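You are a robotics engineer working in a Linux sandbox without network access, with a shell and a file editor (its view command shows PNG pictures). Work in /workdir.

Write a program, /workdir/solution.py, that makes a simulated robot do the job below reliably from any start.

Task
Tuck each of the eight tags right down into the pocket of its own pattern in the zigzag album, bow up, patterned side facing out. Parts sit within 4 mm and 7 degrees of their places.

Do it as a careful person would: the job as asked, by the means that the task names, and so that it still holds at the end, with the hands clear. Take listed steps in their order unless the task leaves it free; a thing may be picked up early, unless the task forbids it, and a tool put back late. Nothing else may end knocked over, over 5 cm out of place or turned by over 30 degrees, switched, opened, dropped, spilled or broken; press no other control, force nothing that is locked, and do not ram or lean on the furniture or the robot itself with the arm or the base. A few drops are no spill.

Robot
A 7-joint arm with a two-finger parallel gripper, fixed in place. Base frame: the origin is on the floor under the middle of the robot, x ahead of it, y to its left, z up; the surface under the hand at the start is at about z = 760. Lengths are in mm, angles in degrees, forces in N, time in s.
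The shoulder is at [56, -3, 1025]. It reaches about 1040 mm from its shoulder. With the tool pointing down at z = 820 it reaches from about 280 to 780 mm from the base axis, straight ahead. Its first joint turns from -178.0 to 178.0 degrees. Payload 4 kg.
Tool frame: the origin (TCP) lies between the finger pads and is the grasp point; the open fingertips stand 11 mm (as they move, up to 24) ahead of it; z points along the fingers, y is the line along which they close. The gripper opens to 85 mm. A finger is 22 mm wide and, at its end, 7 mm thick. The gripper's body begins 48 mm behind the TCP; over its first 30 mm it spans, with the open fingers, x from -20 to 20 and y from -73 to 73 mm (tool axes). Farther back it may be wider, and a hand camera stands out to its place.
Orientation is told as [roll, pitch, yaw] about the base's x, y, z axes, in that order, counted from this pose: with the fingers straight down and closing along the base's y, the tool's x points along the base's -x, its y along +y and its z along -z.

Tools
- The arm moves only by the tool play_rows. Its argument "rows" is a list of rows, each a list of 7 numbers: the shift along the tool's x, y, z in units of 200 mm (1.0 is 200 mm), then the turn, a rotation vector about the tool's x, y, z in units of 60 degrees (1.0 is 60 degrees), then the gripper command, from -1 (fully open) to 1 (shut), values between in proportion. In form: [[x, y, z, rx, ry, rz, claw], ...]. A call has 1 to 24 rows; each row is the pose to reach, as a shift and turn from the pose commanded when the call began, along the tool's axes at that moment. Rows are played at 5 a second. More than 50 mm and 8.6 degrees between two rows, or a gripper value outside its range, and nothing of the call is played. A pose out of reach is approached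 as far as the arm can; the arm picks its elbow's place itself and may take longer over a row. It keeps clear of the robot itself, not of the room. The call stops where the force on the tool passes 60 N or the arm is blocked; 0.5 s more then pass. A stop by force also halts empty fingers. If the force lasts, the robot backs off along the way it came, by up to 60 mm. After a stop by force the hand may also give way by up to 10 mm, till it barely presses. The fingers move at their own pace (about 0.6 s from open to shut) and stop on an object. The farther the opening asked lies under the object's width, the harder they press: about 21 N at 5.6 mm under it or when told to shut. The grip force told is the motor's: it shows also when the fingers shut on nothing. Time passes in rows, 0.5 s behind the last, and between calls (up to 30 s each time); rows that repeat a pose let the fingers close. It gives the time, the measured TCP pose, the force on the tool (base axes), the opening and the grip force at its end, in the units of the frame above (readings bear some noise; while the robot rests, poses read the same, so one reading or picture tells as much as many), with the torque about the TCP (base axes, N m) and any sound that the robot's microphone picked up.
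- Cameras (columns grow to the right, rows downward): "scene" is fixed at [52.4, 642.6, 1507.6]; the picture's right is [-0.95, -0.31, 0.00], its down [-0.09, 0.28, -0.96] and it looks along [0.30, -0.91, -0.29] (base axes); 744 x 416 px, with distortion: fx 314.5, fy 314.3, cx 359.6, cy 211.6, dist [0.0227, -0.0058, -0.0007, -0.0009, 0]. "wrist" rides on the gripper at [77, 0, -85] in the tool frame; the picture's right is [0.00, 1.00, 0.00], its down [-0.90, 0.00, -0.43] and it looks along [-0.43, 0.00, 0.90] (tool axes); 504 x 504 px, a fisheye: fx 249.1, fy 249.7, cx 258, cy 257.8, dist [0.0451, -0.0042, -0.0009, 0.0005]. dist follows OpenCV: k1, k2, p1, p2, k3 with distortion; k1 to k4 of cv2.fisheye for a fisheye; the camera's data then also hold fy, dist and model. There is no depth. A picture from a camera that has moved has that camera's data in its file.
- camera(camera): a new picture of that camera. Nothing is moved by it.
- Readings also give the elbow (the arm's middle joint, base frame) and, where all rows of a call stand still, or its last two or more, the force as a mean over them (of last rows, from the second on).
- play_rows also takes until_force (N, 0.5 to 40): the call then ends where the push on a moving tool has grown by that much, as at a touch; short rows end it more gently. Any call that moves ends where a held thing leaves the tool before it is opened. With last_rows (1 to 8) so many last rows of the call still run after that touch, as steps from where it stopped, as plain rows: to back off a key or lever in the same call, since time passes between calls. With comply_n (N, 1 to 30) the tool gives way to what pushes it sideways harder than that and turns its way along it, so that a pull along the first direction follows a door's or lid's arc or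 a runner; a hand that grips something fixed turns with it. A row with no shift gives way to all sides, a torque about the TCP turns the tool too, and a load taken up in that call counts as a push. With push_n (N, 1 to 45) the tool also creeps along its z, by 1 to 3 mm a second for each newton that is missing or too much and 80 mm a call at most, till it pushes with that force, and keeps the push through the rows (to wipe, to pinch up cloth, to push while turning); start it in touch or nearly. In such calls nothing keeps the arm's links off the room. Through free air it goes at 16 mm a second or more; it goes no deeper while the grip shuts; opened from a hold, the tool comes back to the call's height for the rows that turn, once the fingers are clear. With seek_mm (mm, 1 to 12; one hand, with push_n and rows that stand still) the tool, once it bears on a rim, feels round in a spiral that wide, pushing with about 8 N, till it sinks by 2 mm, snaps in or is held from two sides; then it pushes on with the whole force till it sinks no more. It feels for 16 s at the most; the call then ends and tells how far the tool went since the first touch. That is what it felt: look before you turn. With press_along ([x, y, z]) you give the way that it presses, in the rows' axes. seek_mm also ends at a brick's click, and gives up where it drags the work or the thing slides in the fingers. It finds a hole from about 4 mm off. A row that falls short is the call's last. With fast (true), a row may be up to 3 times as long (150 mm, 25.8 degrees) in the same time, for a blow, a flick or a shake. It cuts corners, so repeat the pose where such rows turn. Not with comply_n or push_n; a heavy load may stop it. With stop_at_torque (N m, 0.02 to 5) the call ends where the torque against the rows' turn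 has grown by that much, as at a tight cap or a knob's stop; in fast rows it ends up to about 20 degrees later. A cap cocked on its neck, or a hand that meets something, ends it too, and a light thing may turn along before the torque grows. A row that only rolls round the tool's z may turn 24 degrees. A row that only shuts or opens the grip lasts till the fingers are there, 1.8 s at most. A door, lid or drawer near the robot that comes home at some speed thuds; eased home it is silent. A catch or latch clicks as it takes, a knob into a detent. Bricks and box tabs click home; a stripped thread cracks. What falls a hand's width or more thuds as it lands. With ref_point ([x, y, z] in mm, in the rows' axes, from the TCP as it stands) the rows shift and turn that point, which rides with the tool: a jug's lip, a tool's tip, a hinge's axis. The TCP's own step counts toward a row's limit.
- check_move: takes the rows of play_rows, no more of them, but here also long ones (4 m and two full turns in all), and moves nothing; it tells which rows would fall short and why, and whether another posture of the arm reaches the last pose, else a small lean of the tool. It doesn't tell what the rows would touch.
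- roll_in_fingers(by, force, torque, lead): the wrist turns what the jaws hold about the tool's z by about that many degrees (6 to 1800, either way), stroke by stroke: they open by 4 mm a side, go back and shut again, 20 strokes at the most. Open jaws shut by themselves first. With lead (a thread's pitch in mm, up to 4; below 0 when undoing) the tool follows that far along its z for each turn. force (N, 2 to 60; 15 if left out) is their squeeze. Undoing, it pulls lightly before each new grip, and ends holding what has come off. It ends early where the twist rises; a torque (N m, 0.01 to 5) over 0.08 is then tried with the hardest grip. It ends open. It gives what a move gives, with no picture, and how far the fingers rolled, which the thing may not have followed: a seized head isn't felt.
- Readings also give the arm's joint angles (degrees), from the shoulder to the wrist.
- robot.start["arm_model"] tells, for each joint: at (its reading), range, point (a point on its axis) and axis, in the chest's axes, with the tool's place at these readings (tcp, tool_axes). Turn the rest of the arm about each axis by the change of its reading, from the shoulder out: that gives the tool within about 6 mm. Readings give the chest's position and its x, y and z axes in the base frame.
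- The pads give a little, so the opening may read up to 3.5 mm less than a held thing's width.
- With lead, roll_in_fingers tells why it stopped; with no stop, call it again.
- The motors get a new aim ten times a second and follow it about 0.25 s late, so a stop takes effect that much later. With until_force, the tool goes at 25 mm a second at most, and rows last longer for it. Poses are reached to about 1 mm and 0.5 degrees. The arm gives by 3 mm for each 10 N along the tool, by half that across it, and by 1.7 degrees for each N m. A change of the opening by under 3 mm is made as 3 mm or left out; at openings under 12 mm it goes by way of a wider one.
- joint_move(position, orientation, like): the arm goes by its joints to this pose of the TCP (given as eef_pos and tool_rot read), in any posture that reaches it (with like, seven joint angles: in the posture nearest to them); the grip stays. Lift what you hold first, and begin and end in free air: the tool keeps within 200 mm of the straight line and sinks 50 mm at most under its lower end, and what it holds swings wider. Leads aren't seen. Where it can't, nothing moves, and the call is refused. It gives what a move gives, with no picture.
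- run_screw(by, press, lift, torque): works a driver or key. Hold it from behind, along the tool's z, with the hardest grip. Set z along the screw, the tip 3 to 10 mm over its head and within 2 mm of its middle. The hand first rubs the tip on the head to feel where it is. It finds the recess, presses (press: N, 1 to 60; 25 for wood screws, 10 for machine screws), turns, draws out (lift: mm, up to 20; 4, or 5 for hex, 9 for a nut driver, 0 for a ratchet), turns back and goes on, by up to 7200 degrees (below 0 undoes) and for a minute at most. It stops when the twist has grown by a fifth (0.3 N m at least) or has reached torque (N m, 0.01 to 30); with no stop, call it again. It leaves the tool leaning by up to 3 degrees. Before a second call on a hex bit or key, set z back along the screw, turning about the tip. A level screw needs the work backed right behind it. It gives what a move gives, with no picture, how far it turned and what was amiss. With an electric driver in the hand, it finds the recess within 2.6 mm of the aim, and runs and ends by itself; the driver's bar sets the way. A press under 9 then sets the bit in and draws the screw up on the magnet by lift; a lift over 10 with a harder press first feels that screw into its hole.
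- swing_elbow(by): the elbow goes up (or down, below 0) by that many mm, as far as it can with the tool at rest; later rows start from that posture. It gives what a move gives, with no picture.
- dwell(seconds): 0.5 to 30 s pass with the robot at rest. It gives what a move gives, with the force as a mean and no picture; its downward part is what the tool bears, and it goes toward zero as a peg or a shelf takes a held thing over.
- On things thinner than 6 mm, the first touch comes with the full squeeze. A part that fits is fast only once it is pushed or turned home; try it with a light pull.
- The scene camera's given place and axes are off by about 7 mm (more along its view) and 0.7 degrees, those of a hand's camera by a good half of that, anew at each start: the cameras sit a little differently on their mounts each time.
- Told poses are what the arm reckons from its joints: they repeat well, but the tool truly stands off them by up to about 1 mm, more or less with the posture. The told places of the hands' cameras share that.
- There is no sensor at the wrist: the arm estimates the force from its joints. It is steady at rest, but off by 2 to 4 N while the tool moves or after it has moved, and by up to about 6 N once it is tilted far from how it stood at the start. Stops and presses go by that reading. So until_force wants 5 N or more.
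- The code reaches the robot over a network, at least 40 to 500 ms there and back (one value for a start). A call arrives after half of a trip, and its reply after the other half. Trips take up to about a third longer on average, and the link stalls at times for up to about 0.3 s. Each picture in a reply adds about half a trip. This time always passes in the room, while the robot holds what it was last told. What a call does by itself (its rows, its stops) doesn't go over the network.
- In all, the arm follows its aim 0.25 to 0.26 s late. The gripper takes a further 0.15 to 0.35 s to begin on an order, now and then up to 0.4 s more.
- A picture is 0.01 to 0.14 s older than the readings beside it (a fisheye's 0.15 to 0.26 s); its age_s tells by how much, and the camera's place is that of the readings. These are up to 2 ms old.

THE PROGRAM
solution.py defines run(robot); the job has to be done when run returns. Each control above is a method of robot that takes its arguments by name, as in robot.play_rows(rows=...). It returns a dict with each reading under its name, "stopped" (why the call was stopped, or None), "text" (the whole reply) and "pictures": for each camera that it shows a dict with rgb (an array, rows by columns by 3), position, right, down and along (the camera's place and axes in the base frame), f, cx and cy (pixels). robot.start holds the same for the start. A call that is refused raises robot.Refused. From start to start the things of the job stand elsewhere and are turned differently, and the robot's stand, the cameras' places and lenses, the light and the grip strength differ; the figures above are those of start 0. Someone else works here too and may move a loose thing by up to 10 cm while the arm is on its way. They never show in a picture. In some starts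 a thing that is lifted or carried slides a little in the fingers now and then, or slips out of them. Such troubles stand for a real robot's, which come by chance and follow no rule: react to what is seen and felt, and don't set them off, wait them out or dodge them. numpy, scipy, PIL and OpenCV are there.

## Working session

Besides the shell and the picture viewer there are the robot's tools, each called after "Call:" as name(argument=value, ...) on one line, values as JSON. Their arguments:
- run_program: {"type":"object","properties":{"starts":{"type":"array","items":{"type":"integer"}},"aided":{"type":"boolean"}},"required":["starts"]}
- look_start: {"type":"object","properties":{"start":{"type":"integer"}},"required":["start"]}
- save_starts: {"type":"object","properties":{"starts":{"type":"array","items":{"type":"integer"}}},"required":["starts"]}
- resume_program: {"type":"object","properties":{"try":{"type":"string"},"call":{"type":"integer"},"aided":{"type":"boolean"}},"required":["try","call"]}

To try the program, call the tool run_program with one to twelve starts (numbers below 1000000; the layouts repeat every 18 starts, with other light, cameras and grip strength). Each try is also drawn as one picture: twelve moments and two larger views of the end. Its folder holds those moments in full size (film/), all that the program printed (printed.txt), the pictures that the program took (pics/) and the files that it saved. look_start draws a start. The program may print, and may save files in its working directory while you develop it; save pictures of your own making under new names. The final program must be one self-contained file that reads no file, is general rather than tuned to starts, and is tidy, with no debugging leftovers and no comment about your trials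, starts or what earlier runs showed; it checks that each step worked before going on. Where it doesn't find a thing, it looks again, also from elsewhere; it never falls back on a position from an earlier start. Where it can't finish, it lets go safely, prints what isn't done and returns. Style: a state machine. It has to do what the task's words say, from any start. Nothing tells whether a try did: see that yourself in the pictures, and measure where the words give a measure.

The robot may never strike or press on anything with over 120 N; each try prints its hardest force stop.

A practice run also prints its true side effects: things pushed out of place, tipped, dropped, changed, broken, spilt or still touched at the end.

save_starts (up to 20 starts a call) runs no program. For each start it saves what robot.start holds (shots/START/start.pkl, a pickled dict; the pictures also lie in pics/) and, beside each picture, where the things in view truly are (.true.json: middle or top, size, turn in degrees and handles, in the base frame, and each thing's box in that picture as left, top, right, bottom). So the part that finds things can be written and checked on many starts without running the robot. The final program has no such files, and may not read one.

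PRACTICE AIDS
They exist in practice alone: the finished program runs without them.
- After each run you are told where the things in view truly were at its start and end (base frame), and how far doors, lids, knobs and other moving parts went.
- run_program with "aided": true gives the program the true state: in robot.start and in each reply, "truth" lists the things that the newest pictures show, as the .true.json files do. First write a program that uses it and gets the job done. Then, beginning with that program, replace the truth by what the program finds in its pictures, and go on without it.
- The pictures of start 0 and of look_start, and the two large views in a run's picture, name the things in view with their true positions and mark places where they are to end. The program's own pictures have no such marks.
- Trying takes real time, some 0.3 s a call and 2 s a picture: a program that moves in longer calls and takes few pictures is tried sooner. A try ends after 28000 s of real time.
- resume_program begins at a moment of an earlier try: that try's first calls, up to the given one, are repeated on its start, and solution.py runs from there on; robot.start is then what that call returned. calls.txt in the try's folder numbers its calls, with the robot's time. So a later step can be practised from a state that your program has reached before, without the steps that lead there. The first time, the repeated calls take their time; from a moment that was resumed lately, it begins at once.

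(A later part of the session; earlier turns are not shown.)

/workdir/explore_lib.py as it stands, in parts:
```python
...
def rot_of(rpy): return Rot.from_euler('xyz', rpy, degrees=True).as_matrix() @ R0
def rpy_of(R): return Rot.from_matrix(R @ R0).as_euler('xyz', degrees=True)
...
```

Call:
run_program(starts=[11], aided=true)

```text
start 11: the program ran to its end; ended at 42 s after 38 calls; force stops 0; side effects: none; picture: runs/003_start11/film.png
truly, at the start (base frame, mm): teal pocket tag middle [567.0, 49.0, 822.0], turned -126.0 degrees; pink pocket tag middle [501.0, -31.0, 822.0], turned -126.0 degrees; yellow pocket tag middle [625.0, 136.0, 822.0], turned -126.0 degrees; black pocket tag middle [440.0, -115.0, 822.0], turned 54.0 degrees; purple pocket tag middle [598.0, 91.0, 822.0], turned -126.0 degrees; green pocket tag middle [409.0, -157.0, 822.0], turned -126.0 degrees; red pocket tag middle [475.0, -76.0, 822.0], turned -126.0 degrees; blue pocket tag middle [536.0, 7.0, 822.0], turned 54.0 degrees; slotted batten middle [519.0, -12.0, 773.0], turned -126.0 degrees; pocket album middle [633.0, -138.0, 812.0], turned -135.0 degrees
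truly, at the end (base frame, mm): teal pocket tag middle [567.0, 49.0, 822.0], turned -126.0 degrees; pink pocket tag middle [501.0, -31.0, 822.0], turned -126.0 degrees; yellow pocket tag middle [625.0, 136.0, 822.0], turned -126.0 degrees; black pocket tag middle [440.0, -115.0, 822.0], turned 54.0 degrees; purple pocket tag middle [598.0, 91.0, 822.0], turned -126.0 degrees; green pocket tag middle [409.0, -157.0, 822.0], turned -126.0 degrees; red pocket tag middle [475.0, -76.0, 822.0], turned -126.0 degrees; blue pocket tag middle [536.0, 7.0, 822.0], turned 54.0 degrees; slotted batten middle [519.0, -12.0, 773.0], turned -126.0 degrees; pocket album middle [633.0, -138.0, 812.0], turned -135.0 degrees; metal table lamp middle [732.0, -400.0, 1081.0], turned -135.0 degrees
truly, parts that move: album cover turns from 0 (shut) to 194 (open) degrees: 139.3 at the start, 139.3 to 139.3 on the way, 139.3 at the end; lamp button slides from 0 (shut) to 4 (open) mm: -0 at the start, -0 to -0 on the way, -0 at the end; pink page turns from 0 (shut) to 186 (open) degrees: 10.6 at the start, 10.6 to 10.6 on the way, 10.6 at the end; gold dotted page turns from 0 (shut) to 178 (open) degrees: 3.2 at the start, 3.2 to 3.2 on the way, 3.2 at the end
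7  930. ] [475.6, -210.2, 930.9] [-0.2, -0.1, -45.1] [-22.7, 27.3, 6.1, 92.9, -3.0, 59.9, 164.6] None [2.3, 1.0, -0.1] 85.2 []
go [ 551.7 -134.5  930. ] [552.2, -133.6, 929.4] [-0.3, -0.1, -45.1] [-12.5, 32.8, 4.4, 83.5, -2.3, 63.9, 152.1] None [1.4, -0.6, -0.8] 85.2 []
go [629.5 -56.7 930. ] [629.8, -56.7, 931.2] [0.2, 0.4, -45.0] [-4.5, 40.9, 3.0, 68.0, -2.5, 71.3, 142.6] None [1.6, 1.7, -0.4] 85.2 []
go [703.7  17.6 930. ] [703.1, 17.3, 929.4] [0.0, 0.1, -45.0] [3.0, 52.1, 4.7, 46.0, -3.8, 82.1, 135.4] None [1.2, 0.4, -0.4] 85.2 []
go [540.2 108.2 930. ] [540.0, 108.3, 928.9] [0.0, -0.3, -44.9] [15.2, 30.6, 3.8, 87.7, -1.9, 61.7, 124.1] None [1.8, 0.2, 0.9] 85.2 []
go [398.8 -33.2 930. ] [399.0, -33.6, 930.7] [0.1, -0.2, -45.0] [-1.5, 12.6, 5.1, 115.8, -1.3, 51.4, 142.3] None [2.0, 0.9, -0.2] 85.2 []
go [ 618.9 -123.9  950. ] [618.7, -124.1, 948.5] [-0.4, -0.2, -135.0] [0.7, 41.7, 27.2, 66.5, -18.2, 76.2, 69.9] None [1.9, 0.1, 1.0] 85.2 []
go [ 484.5 -286.5  900. ] [484.4, -286.3, 900.2] [0.1, 0.0, -135.0] [-17.7, 36.4, 27.2, 86.5, -18.0, 61.3, 94.0] None [2.4, -0.3, -1.0] 85.2 []
go [ 519.9 -251.1  900. ] [519.6, -251.2, 900.0] [0.1, -0.1, -135.0] [-13.1, 37.8, 26.6, 83.8, -17.9, 62.6, 88.1] None [1.8, -0.9, -0.5] 85.2 []
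go [ 558.8 -212.2  900. ] [559.6, -212.1, 899.6] [0.1, -0.1, -135.0] [-8.6, 40.0, 25.9, 79.4, -18.0, 64.6, 81.8] None [1.6, -0.1, 0.3] 85.2 []
go [ 594.1 -176.9  900. ] [593.9, -176.6, 900.0] [-0.2, 0.4, -135.1] [-4.5, 42.6, 26.8, 74.4, -19.7, 67.5, 77.5] None [1.9, -1.4, 0.1] 85.2 []
go [ 633. -138.  900.] [632.9, -137.4, 900.1] [0.1, 0.1, -135.1] [-0.9, 46.0, 26.2, 67.5, -19.7, 70.6, 71.5] None [0.8, 1.1, 0.9] 85.2 []
go [671.9 -99.1 900. ] [672.0, -99.8, 900.3] [-0.1, -0.1, -134.7] [1.3, 50.5, 25.5, 57.8, -20.0, 75.7, 66.0] None [2.1, -0.7, -1.4] 85.2 []
go [703.7 -67.3 920. ] [703.9, -67.8, 920.8] [0.1, 19.7, -135.2] [-5.8, 44.6, 16.6, 67.4, -32.7, 63.1, 75.2] None [2.6, 0.9, -0.9] 85.2 []
go [ 640.1 -102.6  940. ] [639.9, -102.3, 939.1] [-0.3, 0.0, 134.8] [10.2, 47.5, 45.6, 64.2, -32.6, 80.1, -14.6] None [1.6, 1.5, -0.5] 85.2 []
go [533.1 -26.1 940. ] [532.7, -26.5, 940.2] [0.1, 0.0, 135.3] [27.8, 33.8, 49.9, 91.4, -27.2, 67.8, -16.8] None [3.8, 0.6, -1.3] 85.2 []
go [519. -12. 940.] [519.0, -11.8, 939.8] [-0.2, 0.0, 45.0] [40.9, 42.1, 73.6, 95.0, -41.6, 75.1, -94.9] None [2.8, -0.4, -1.0] 85.2 []
go [519. -12. 920.] [519.3, -12.6, 920.0] [0.2, -0.2, 44.9] [39.7, 43.4, 71.8, 96.5, -43.3, 73.0, -93.6] None [2.1, 0.4, -0.5] 0.0 []
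```

```bash
cd /workdir; ls runs/003_start11 runs/003_start11/pics | head -30 | tr '\n' ' '; head -c 2500 runs/003_start11/printed.txt; cat > mont.py <<'E'
import sys,pickle
from PIL import Image
L=pickle.load(open(sys.argv[1],'rb'))
idx=[int(x) for x in sys.argv[2].split(',')]; sc=float(sys.argv[3]) if len(sys.argv)>3 else 1; nc=int(sys.argv[4]) if len(sys.argv)>4 else 3
w=int(504*sc)
W=Image.new('RGB',(w*min(nc,len(idx)),w*((len(idx)+nc-1)//nc)))
for i,k in enumerate(idx): W.paste(Image.fromarray(L[k]['pic']['rgb']).resize((w,w),Image.LANCZOS),(w*(i%nc),w*(i//nc)))
W.save('v/a.png')
E
python3 mont.py runs/003_start11/log.pkl 0,2,3,5,8,11 1
```

```text
runs/003_start11: calls.txt film film.png log.pkl pics printed.txt solution.py  runs/003_start11/pics: 000_scene.json 000_scene.png 000_wrist.json 000_wrist.png 002_wrist.json 002_wrist.png 005_wrist.json 005_wrist.png 007_wrist.json 007_wrist.png 009_wrist.json 009_wrist.png 012_wrist.json 012_wrist.png 014_wrist.json 014_wrist.png 016_wrist.json 016_wrist.png 019_wrist.json 019_wrist.png {'name': 'teal pocket tag', 'centre': [567.0, 49.0, 822.0], 'size': [42.0, 2.0, 113.0], 'yaw': -126.0, 'tilt': 3, 'foot_top_z': [766.0, 879.0]}
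clock: 3.7
eef_pos: [450.5, -29.7, 1029.6]
tool_rot: [0.3, 0.0, -44.8]
contact_force: [1.9, 0.7, 1.1]
torque: [-0.15, 0.38, -0.07]
gripper_width: 85.2
gripper_force: 0.1
joint angles: [-4.6, 12.5, 0.2, 95.3, -0.3, 72.0, 140.0]
elbow: [151.0, -13.1, 1435.8]
chest position: [-0.1, 0.1, 1024.7]
chest axes: [[1.0, 0.0, 0.0], [0.0, 1.0, 0.0], [0.0, 0.0, 1.0]]
taken
dict_keys(['stopped', 'text', 'taken', 'truth', 'pictures'])
go [ 477.4 -208.7  930. ] [475.6, -210.2, 930.9] [-0.2, -0.1, -45.1] [-22.7, 27.3, 6.1, 92.9, -3.0, 59.9, 164.6] None [2.3, 1.0, -0.1] 85.2 []
go [ 551.7 -134.5  930. ] [552.2, -133.6, 929.4] [-0.3, -0.1, -45.1] [-12.5, 32.8, 4.4, 83.5, -2.3, 63.9, 152.1] None [1.4, -0.6, -0.8] 85.2 []
go [629.5 -56.7 930. ] [629.8, -56.7, 931.2] [0.2, 0.4, -45.0] [-4.5, 40.9, 3.0, 68.0, -2.5, 71.3, 142.6] None [1.6, 1.7, -0.4] 85.2 []
go [703.7  17.6 930. ] [703.1, 17.3, 929.4] [0.0, 0.1, -45.0] [3.0, 52.1, 4.7, 46.0, -3.8, 82.1, 135.4] None [1.2, 0.4, -0.4] 85.2 []
go [540.2 108.2 930. ] [540.0, 108.3, 928.9] [0.0, -0.3, -44.9] [15.2, 30.6, 3.8, 87.7, -1.9, 61.7, 124.1] None [1.8, 0.2, 0.9] 85.2 []
go [398.8 -33.2 930. ] [399.0, -33.6, 930.7] [0.1, -0.2, -45.0] [-1.5, 12.6, 5.1, 115.8, -1.3, 51.4, 142.3] None [2.0, 0.9, -0.2] 85.2 []
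go [ 618.9 -123.9  950. ] [618.7, -124.1, 948.5] [-0.4, -0.2, -135.0] [0.7, 41.7, 27.2, 66.5, -18.2, 76.2, 69.9] None [1.9, 0.1, 1.0] 85.2 []
go [ 484.5 -286.5  900. ] [484.4, -286.3, 900.2] [0.1, 0.0, -135.0] [-17.7, 36.4, 27.2, 86.5, -18.0, 61.3, 94.0] None [2.4, -0.3, -1.0] 85.2 []
go [ 519.9 -251.1  900. ] [519.6, -251.2, 900.0] [0.1, -0.1, -135.0] [-13.1, 37.8, 26.6, 83.8, -17.9, 62.6, 88.1] None [1.8, -0.9, -0.5] 85.2 []
go [ 558.8 -212.2  900. ] [559.6, -212.1, 899.6] [0.1, -0.1, -135.0] [-8.6, 40.0, 25.9, 79.4, -18.0, 64.6, 81.8] None [1.6, -0.1, 0.3] 85.2 []
go [ 594.1 -176.9  900. ] [593.9, -176.6, 900.0] [-0.2, 0.4, -135.1] [-4.5, 42.6, 26.8, 74.4, -19.7, 67.5, 77.5] None [1.9, -1.4, 0.1] 85.2 []
go [ 633. -138.  900.] [632.9, -137.4, 900.1] [0.1, 0.1, -135.1] [-0.9, 46.0, 26.2, 67.5, -19.7, 70.6, 71.5] None [0.8, 1.1, 0.9] 85.2 []
go [671.9 -99.1 900. ] [672.0, -99.8, 900.3] [-0.1, -0.1, -134.7] [1.3, 50.5, 25.5, 57.8, -20.0, 75.7, 66.0] None [2.1, -0.7, -1.4] 85.2 []
go [703.7 -67.3 920. ] [703.9, -67.8, 920.8] [0.1, 19.7, -135.2] [-5.8, 44.6, 16.6, 67.4, -32.7, 63.1, 75.
```

View /workdir/v/a.png

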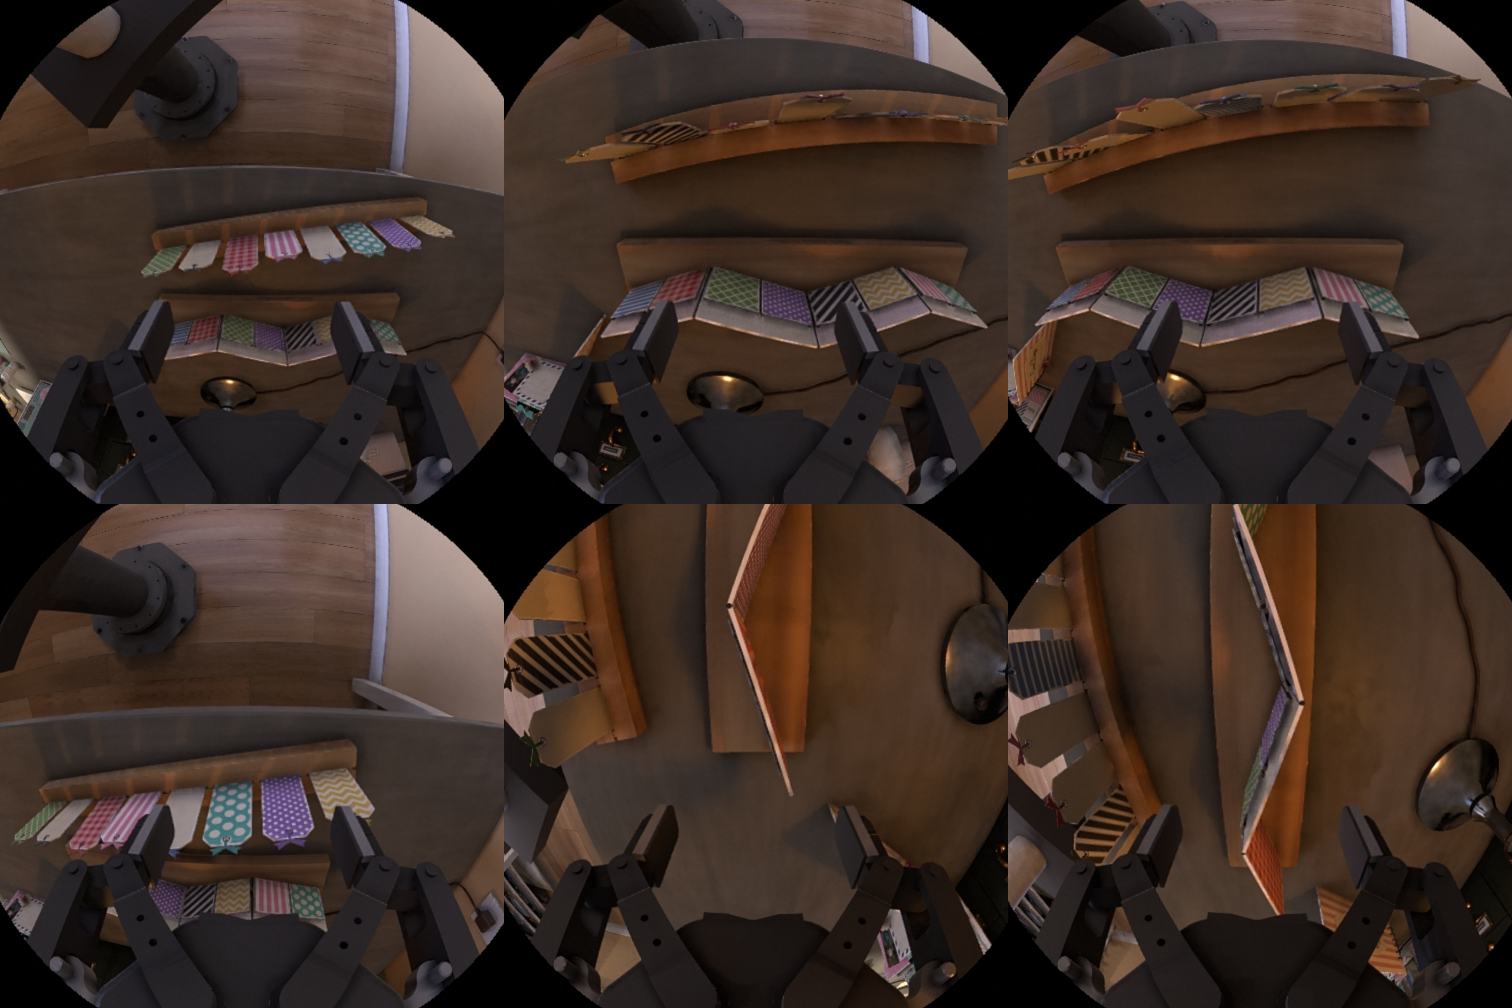

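```bash
cd /workdir; cat > crop.py <<'E'
import sys,pickle
import numpy as np
from PIL import Image
L=pickle.load(open(sys.argv[1],'rb'))
ims=[]
for a in sys.argv[2:]:
    k,x0,y0,x1,y1,sc=[int(x) for x in a.split(',')]
    im=L[k]['pic']['rgb'][y0:y1,x0:x1].astype(float)/255
    im=(np.clip(im*1.3,0,1)**0.8*255).astype(np.uint8)
    ims.append(Image.fromarray(im).resize(((x1-x0)*sc,(y1-y0)*sc),Image.BICUBIC))
W=Image.new('RGB',(sum(i.width for i in ims),max(i.height for i in ims)));x=0
for i in ims: W.paste(i,(x,0)); x+=i.width
W.save('v/a.png')
E
python3 crop.py runs/003_start11/log.pkl 11,210,0,310,200,5 11,210,180,310,380,5 8,210,80,310,300,5
```

```text
(no output)
```

View /workdir/v/a.png

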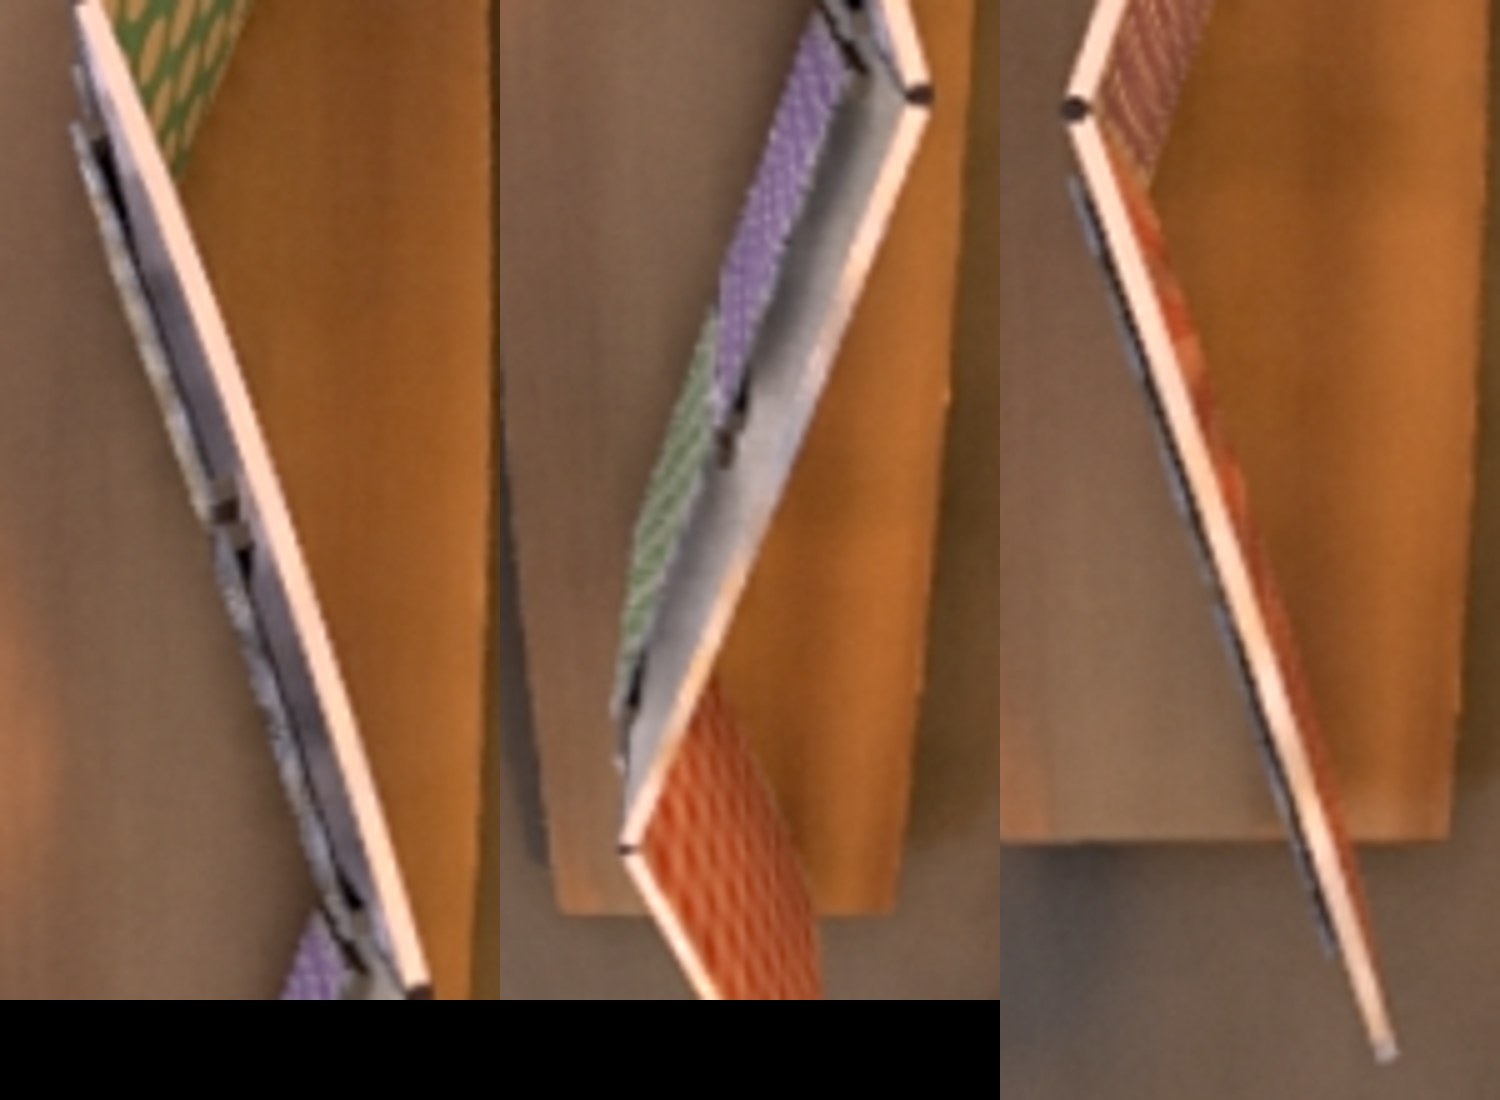

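```bash
cd /workdir; python3 -c "
import pickle,numpy as np
from explore_lib import *
np.set_printoptions(precision=3,suppress=True,linewidth=200)
for s in range(0,18,2):
    d=pickle.load(open(f'shots/{s}/start.pkl','rb')); p=d['pictures']['wrist']; R=rot_of(d['tool_rot'])
    print(s,R.T@(p['position']-d['eef_pos']),R.T@p['along'],R.T@p['right'],p['f'],p['fy'],p['cx'],p['cy'],p['dist'],p['rgb'].shape,d['pictures']['scene']['rgb'].shape)
"
cat > geo.py <<'E'
import numpy as np, cv2, pickle
from scipy.spatial.transform import Rotation as Rot
def campose(pic, cal=np.zeros(6)):
    C=np.array([pic['right'],pic['down'],pic['along']]).T
    return pic['position']+C@cal[:3], C@Rot.from_rotvec(np.radians(cal[3:6])).as_matrix()
def proj(P,pic,cal=np.zeros(6)):
    o,C=campose(pic,cal); q=(np.asarray(P,float)-o)@C
    r=np.hypot(q[...,0],q[...,1])+1e-9; t=np.arctan2(r,q[...,2]); k=pic['dist']
    td=t*(1+k[0]*t**2+k[1]*t**4+k[2]*t**6+k[3]*t**8)
    return np.stack([pic['cx']+pic['f']*td*q[...,0]/r,pic['cy']+pic['fy']*td*q[...,1]/r],-1)
def ortho(pic,cal,o,ex,ey,xs,ys):
    P=o+xs[None,:,None]*ex+ys[:,None,None]*ey
    uv=proj(P,pic,cal).astype(np.float32)
    return cv2.remap(pic['rgb'],uv[...,0],uv[...,1],cv2.INTER_CUBIC)
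E
cat > t1.py <<'E'
from geo import *
from PIL import Image
L=pickle.load(open('runs/003_start11/log.pkl','rb'))
A=np.array([633,-138,864.]);u=np.array([.7071,.7071,0]);n=np.array([-.7071,.7071,0])
ims=[ortho(L[k]['pic'],np.zeros(6),A,u,-n,np.arange(-240,240,1/3),np.arange(-30,30,1/3)) for k in (2,8,11,14,15)]
Image.fromarray(np.vstack(ims)).save('v/a.png')
E
python3 t1.py
```

```text
0 [ 76.7    -0.449 -85.099] [-0.431  0.001  0.903] [ 0.001  1.    -0.001] 249.1 249.7 258.0 257.8 [ 0.045 -0.004 -0.001  0.001] (504, 504, 3) (416, 744, 3)
2 [ 76.151  -0.185 -84.933] [-0.43  -0.001  0.903] [0.    1.    0.001] 249.1 249.7 258.0 257.8 [ 0.045 -0.004 -0.001  0.001] (504, 504, 3) (416, 744, 3)
4 [ 77.5  -0.4 -85. ] [-0.431  0.     0.902] [0.001 1.    0.   ] 249.1 249.7 258.0 257.8 [ 0.045 -0.004 -0.001  0.001] (504, 504, 3) (416, 744, 3)
6 [ 77.4   0.3 -84.9] [-0.432 -0.001  0.902] [0.    1.    0.001] 249.1 249.7 258.0 257.8 [ 0.045 -0.004 -0.001  0.001] (504, 504, 3) (416, 744, 3)
8 [ 77.052  -0.451 -85.136] [-0.431  0.     0.903] [-0.001  1.    -0.001] 249.1 249.7 258.0 257.8 [ 0.045 -0.004 -0.001  0.001] (504, 504, 3) (416, 744, 3)
10 [ 76.1  -0.2 -84.7] [-0.429  0.001  0.903] [ 0.     1.    -0.001] 249.1 249.7 258.0 257.8 [ 0.045 -0.004 -0.001  0.001] (504, 504, 3) (416, 744, 3)
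12 [ 76.152  -0.3   -84.933] [-0.429 -0.001  0.903] [-0.001  1.     0.   ] 249.1 249.7 258.0 257.8 [ 0.045 -0.004 -0.001  0.001] (504, 504, 3) (416, 744, 3)
14 [ 77.1    -0.748 -84.799] [-0.431  0.001  0.903] [ 0.001  1.    -0.001] 249.1 249.7 258.0 257.8 [ 0.045 -0.004 -0.001  0.001] (504, 504, 3) (416, 744, 3)
16 [ 76.501  -0.514 -84.699] [-0.429  0.001  0.903] [0.002 1.    0.   ] 249.1 249.7 258.0 257.8 [ 0.045 -0.004 -0.001  0.001] (504, 504, 3) (416, 744, 3)
```

View /workdir/v/a.png

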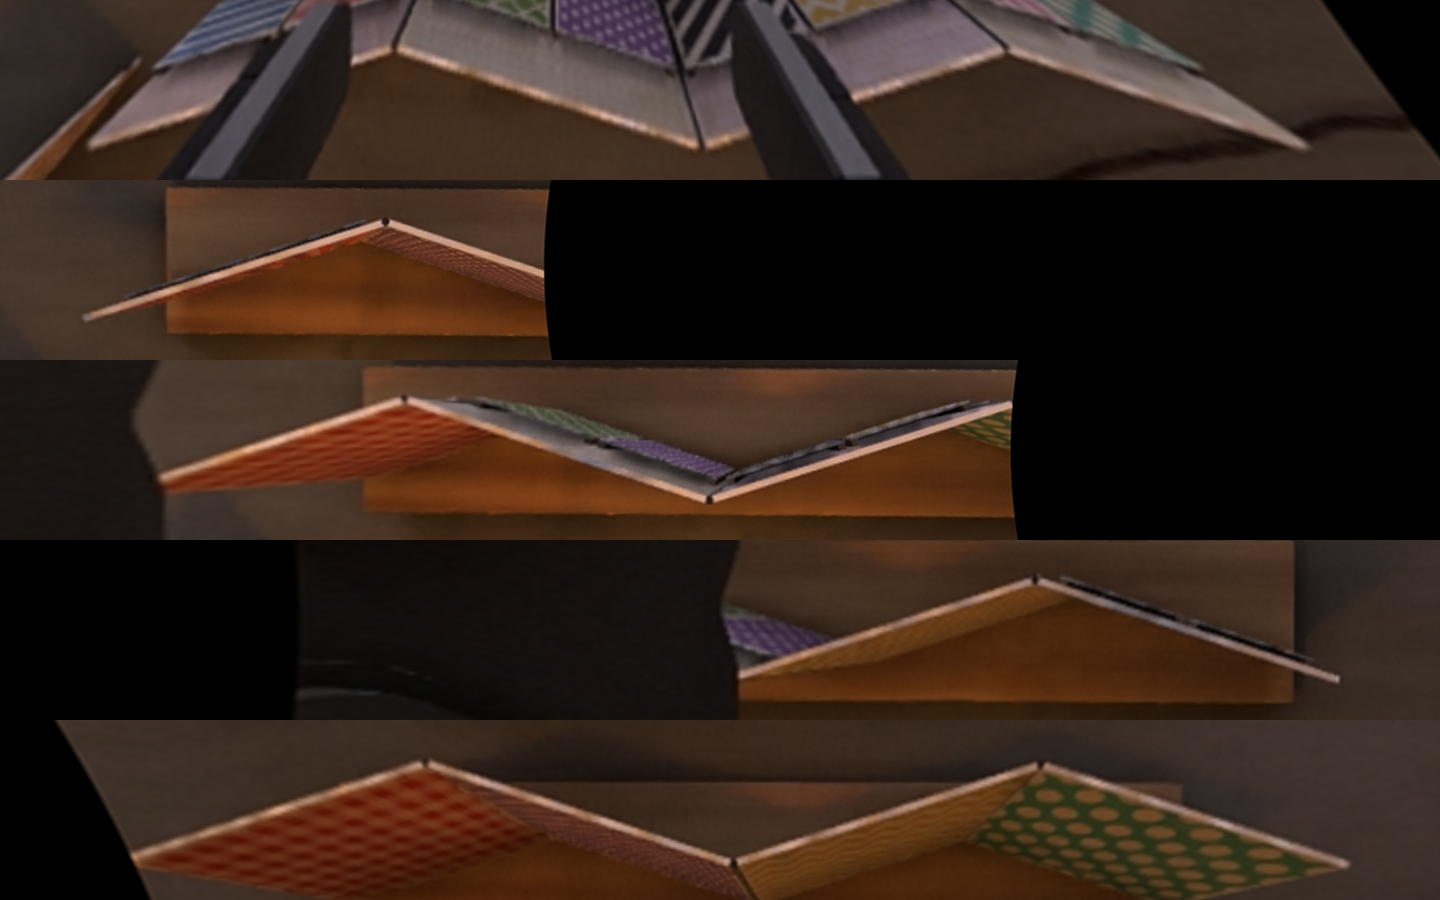

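```bash
cd /workdir; python3 -c "
import pickle,numpy as np
from explore_lib import *
np.set_printoptions(precision=2,suppress=True,linewidth=200)
L=pickle.load(open('runs/003_start11/log.pkl','rb'))
a=np.radians(25.5)
M=np.array([[0,1,0],[-np.cos(a),0,-np.sin(a)],[-np.sin(a),0,np.cos(a)]]).T
for l in L:
    p=l['pic']; C=np.array([p['right'],p['down'],p['along']]).T; Rt=C@M.T
    print(l['name'],l['pos'],l['rot'],p['position']-Rt@[77,0,-85],rpy_of(Rt),p['age_s'])
"; cat runs/003_start11/calls.txt | head -8 | cut -c1-200
```

```text
over [450.5, -29.7, 1029.6] [0.3, 0.0, -44.8] [ 449.79  -29.17 1029.41] [  0.18   0.07 -44.77] 0.182
front-160 [475.6, -210.2, 930.9] [-0.2, -0.1, -45.1] [ 474.94 -209.81  930.84] [ -0.27  -0.03 -45.05] 0.201
front-55 [552.2, -133.6, 929.4] [-0.3, -0.1, -45.1] [ 551.74 -133.3   929.32] [ -0.28  -0.02 -45.04] 0.197
front55 [629.8, -56.7, 931.2] [0.2, 0.4, -45.0] [629.27 -56.86 930.94] [  0.18   0.41 -45.03] 0.2
front160 [703.1, 17.3, 929.4] [0.0, 0.1, -45.0] [702.69  17.59 929.12] [ -0.01   0.14 -45.  ] 0.182
tags100 [540.0, 108.3, 928.9] [0.0, -0.3, -44.9] [539.82 108.71 928.86] [ -0.08  -0.2  -44.95] 0.175
tags-100 [399.0, -33.6, 930.7] [0.1, -0.2, -45.0] [398.77 -33.07 930.67] [ -0.04  -0.21 -44.95] 0.184
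s225 [618.7, -124.1, 948.5] [-0.4, -0.2, -135.0] [ 617.83 -123.83  948.34] [  -0.39   -0.25 -134.96] 0.182
top-210 [484.4, -286.3, 900.2] [0.1, 0.0, -135.0] [ 483.84 -285.69  900.14] [   0.1    -0.03 -134.98] 0.188
top-160 [519.6, -251.2, 900.0] [0.1, -0.1, -135.0] [ 519.06 -251.14  900.02] [   0.1    -0.09 -135.01] 0.174
top-105 [559.6, -212.1, 899.6] [0.1, -0.1, -135.0] [ 558.93 -211.98  900.01] [   0.07   -0.08 -135.02] 0.187
top-55 [593.9, -176.6, 900.0] [-0.2, 0.4, -135.1] [ 593.13 -176.36  900.21] [  -0.18    0.36 -135.12] 0.193
top0 [632.9, -137.4, 900.1] [0.1, 0.1, -135.1] [ 632.18 -137.51  900.44] [   0.11    0.12 -135.12] 0.182
top55 [672.0, -99.8, 900.3] [-0.1, -0.1, -134.7] [671.02 -99.98 900.26] [  -0.16   -0.12 -134.72] 0.195
lean [703.9, -67.8, 920.8] [0.1, 19.7, -135.2] [703.26 -67.44 920.48] [   0.04   19.63 -135.16] 0.194
back [639.9, -102.3, 939.1] [-0.3, 0.0, 134.8] [ 639.38 -101.88  938.89] [ -0.25  -0.07 134.85] 0.199
tagback [532.7, -26.5, 940.2] [0.1, 0.0, 135.3] [531.95 -26.01 939.6 ] [  0.22  -0.07 135.32] 0.172
tag45 [519.0, -11.8, 939.8] [-0.2, 0.0, 45.0] [518.54 -11.7  939.24] [-0.17  0.12 45.06] 0.2
tag45shut [519.3, -12.6, 920.0] [0.2, -0.2, 44.9] [519.15 -12.08 919.72] [ 0.24 -0.09 44.93] 0.193
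1 3.7 s joint_move
2 3.9 s camera
3 6.1 s play_rows
4 6.3 s camera
5 7.8 s play_rows
6 8.0 s camera
7 9.5 s play_rows
8 9.7 s camera
```

```bash
cd /workdir; cat > t2.py <<'E'
from geo import *
from scipy.optimize import least_squares
from scipy.ndimage import map_coordinates, gaussian_filter, gaussian_filter1d
from PIL import Image
np.set_printoptions(precision=2,suppress=True,linewidth=200)
L=pickle.load(open('runs/003_start11/log.pkl','rb'))
ks=[1,2,3,4,7,8,9,10,11,12,13,14,15,16]
G={k:gaussian_filter(L[k]['pic']['rgb'].astype(float).mean(2),0.5) for k in ks}
# params: cal6, x,y,yaw, top, width, ang, thick
x=np.array([0,0,0,0,0,0,633,-138,45,864,108,18,2.6])
def model(x):
    a=np.radians(x[8]);u=np.array([np.cos(a),np.sin(a),0]);n=np.array([-u[1],u[0],0]);o=np.array([x[6],x[7],x[9]])
    w,b=x[10],np.radians(x[11])
    H=np.array([o+u*(i-2)*w*np.cos(b)+n*w*np.sin(b)*(i%2-.5) for i in range(5)])
    P=[];N=[];T=[]
    for i in range(4):
        t=(H[i+1]-H[i])/w; m=np.array([-t[1],t[0],0])
        for sg in(1,-1):
            for s in np.linspace(8,w-8,14):
                P.append(H[i]+t*s+m*sg*x[12]/2);N.append(m*sg);T.append(t)
    return np.array(P),np.array(N),np.array(T),H
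def free(uv): return (np.hypot(uv[:,0]-252,uv[:,1]-252)<270)&(uv.min(1)>8)&(uv.max(1)<496)&~((uv[:,1]>292)&(np.abs(uv[:,0]-252)>62))&(uv[:,1]<395)
for rng in (12,8,4,3,2,2):
    P,N,T,H=model(x);obs=[]
    for k in ks:
        pic=L[k]['pic'];uv=proj(P,pic,x[:6]);o,_=campose(pic,x[:6])
        t=proj(P+T,pic,x[:6])-uv;nn=np.stack([-t[:,1],t[:,0]],1);nn/=np.linalg.norm(nn,axis=1)[:,None]
        nn*=np.sign(((proj(P+N,pic,x[:6])-uv)*nn).sum(1))[:,None]
        ok=free(uv)&(((o-P)*N).sum(1)<0)
        s=np.arange(-rng-2,rng+2.01,.25);q=uv[:,None]+s[None,:,None]*nn[:,None]
        pr=map_coordinates(G[k],[q[...,1],q[...,0]],order=3,mode='nearest');g=-gaussian_filter1d(pr,2,axis=1,order=1)*4
        j=g[:,8:-8].argmax(1)+8;i=np.arange(len(j));gm=g[i,j];d=s[j]+.25*.5*(g[i,j-1]-g[i,j+1])/(g[i,j-1]-2*gm+g[i,j+1]-1e-9)
        ok&=gm>10
        obs.append((pic,ok,uv+d[:,None]*nn,nn))
    def res(x):
        P=model(x)[0]
        return np.concatenate([((proj(P[ok],pic,x[:6])-q[ok])*nn[ok]).sum(1) for pic,ok,q,nn in obs])
    r=least_squares(res,x,loss='cauchy',f_scale=max(.3,rng/4));x=r.x
    print(x,len(r.fun),np.median(np.abs(r.fun)))
print(np.sqrt(np.diag(np.linalg.inv(r.jac.T@r.jac)))*.3)
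i=0
for k,(pic,ok,q,nn) in zip(ks,obs):
    f=r.fun[i:i+ok.sum()];i+=ok.sum();print(k,L[k]['name'],len(f),np.median(f).round(2),np.median(np.abs(f)).round(2))
np.save('x11.npy',x)
H=model(x)[3];ims=[]
for i,k in zip(range(4),(1,2,3,4)):
    t=(H[i+1]-H[i])/x[10];m=np.array([-t[1],t[0],0]);c=(H[i]+H[i+1])/2;c[2]=0
    im=ortho(L[k]['pic'],x[:6],c+m*5,t,np.array([0,0,1.]),np.arange(-60,60,1/6),np.arange(870,760,-1/6))
    im=(np.clip(im/255*1.4,0,1)**.8*255).astype(np.uint8)
    for v in range(0,720,60): im[-12:,v]=(255,255,0);im[min(v,659),:12]=(255,255,0)
    ims.append(im)
Image.fromarray(np.vstack([np.hstack(ims[:2]),np.hstack(ims[2:])])).save('v/a.png')
E
python3 t2.py
```

```text
[   1.99   -1.76   -7.61   -0.22    0.53   -0.16  634.97 -140.88   45.01  864.88  111.61   18.04    2.53] 403 0.17237621693287242
[   2.06   -1.79   -7.54   -0.22    0.51   -0.15  634.97 -140.89   45.01  864.79  111.64   18.07    2.52] 415 0.15837188697308285
[   2.08   -1.79   -7.55   -0.22    0.51   -0.16  634.97 -140.91   45.01  864.79  111.65   18.06    2.51] 415 0.1531041504537935
[   2.09   -1.8    -7.55   -0.22    0.5    -0.16  634.96 -140.92   45.01  864.78  111.65   18.06    2.5 ] 415 0.14673486812629993
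[   2.11   -1.81   -7.55   -0.22    0.5    -0.17  634.96 -140.94   45.01  864.76  111.67   18.05    2.48] 415 0.13567351411816858
[   2.1    -1.81   -7.54   -0.22    0.5    -0.16  634.96 -140.94   45.01  864.75  111.67   18.05    2.49] 414 0.13432379246445342
[0.1  0.26 0.47 0.03 0.03 0.02 0.06 0.04 0.01 0.53 0.06 0.03 0.04]
1 front-160 14 -0.05 0.06
2 front-55 14 0.11 0.11
3 front55 14 -0.08 0.13
4 front160 14 0.12 0.12
7 s225 49 0.01 0.09
8 top-210 21 -0.05 0.1
9 top-160 28 0.15 0.15
10 top-105 34 -0.33 0.33
11 top-55 36 0.11 0.21
12 top0 34 -0.08 0.13
13 top55 36 -0.06 0.2
14 lean 26 -0.04 0.1
15 back 54 0.03 0.11
16 tagback 40 0.07 0.16
```

View /workdir/v/a.png

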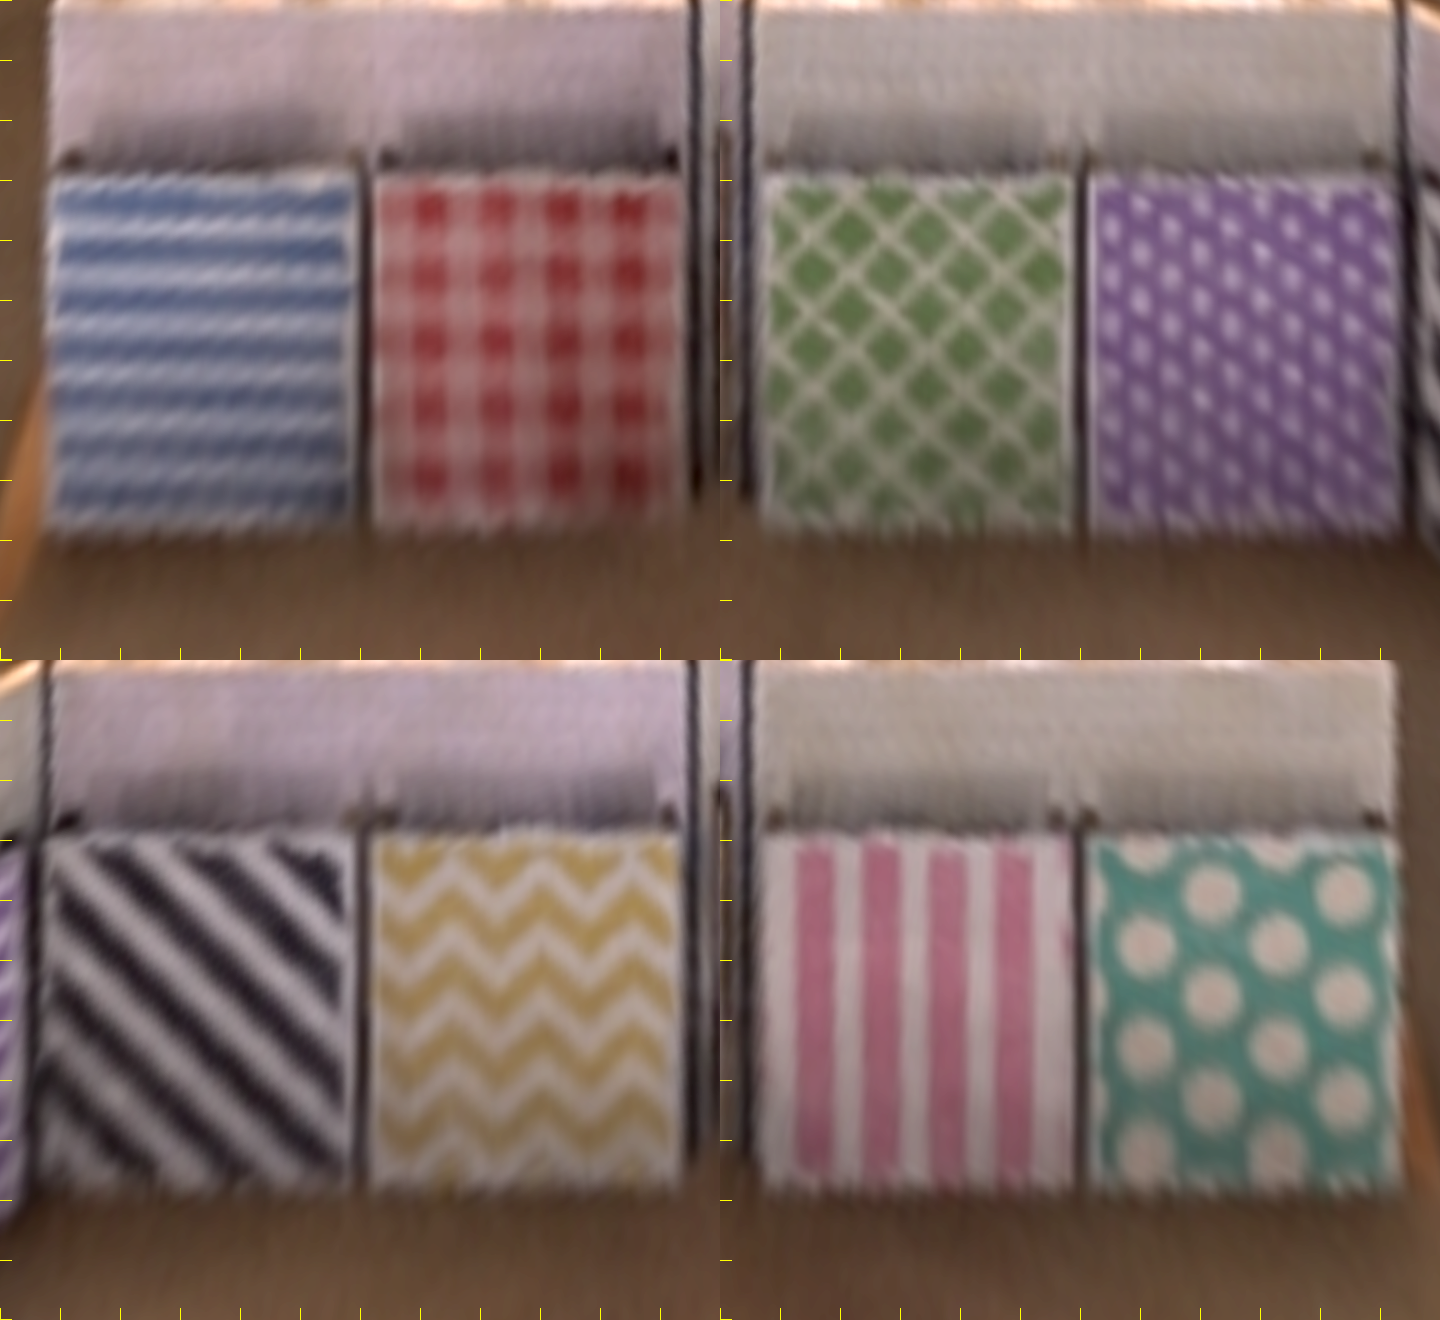

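```bash
cd /workdir; cat > t3.py <<'E'
from geo import *
from PIL import Image
L=pickle.load(open('runs/003_start11/log.pkl','rb'));x=np.load('x11.npy')
a=np.radians(54);u=np.array([np.cos(a),np.sin(a),0]);n=np.array([-u[1],u[0],0]);B=np.array([519,-12,0.])
ims=[]
for k,s0 in ((6,-220),(5,-20)):
    im=ortho(L[k]['pic'],x[:6],B,u,np.array([0,0,1.]),np.arange(s0,s0+240,1/6),np.arange(895,775,-1/6))
    im=(np.clip(im/255*1.4,0,1)**.8*255).astype(np.uint8)
    im[-12:,::60]=(255,255,0);im[30::60,:12]=(255,255,0)
    ims.append(im)
Image.fromarray(np.vstack(ims)).save('v/b.png')
E
python3 t3.py; python3 mont.py runs/003_start11/log.pkl 16,17,18 1
```

```text
(no output)
```

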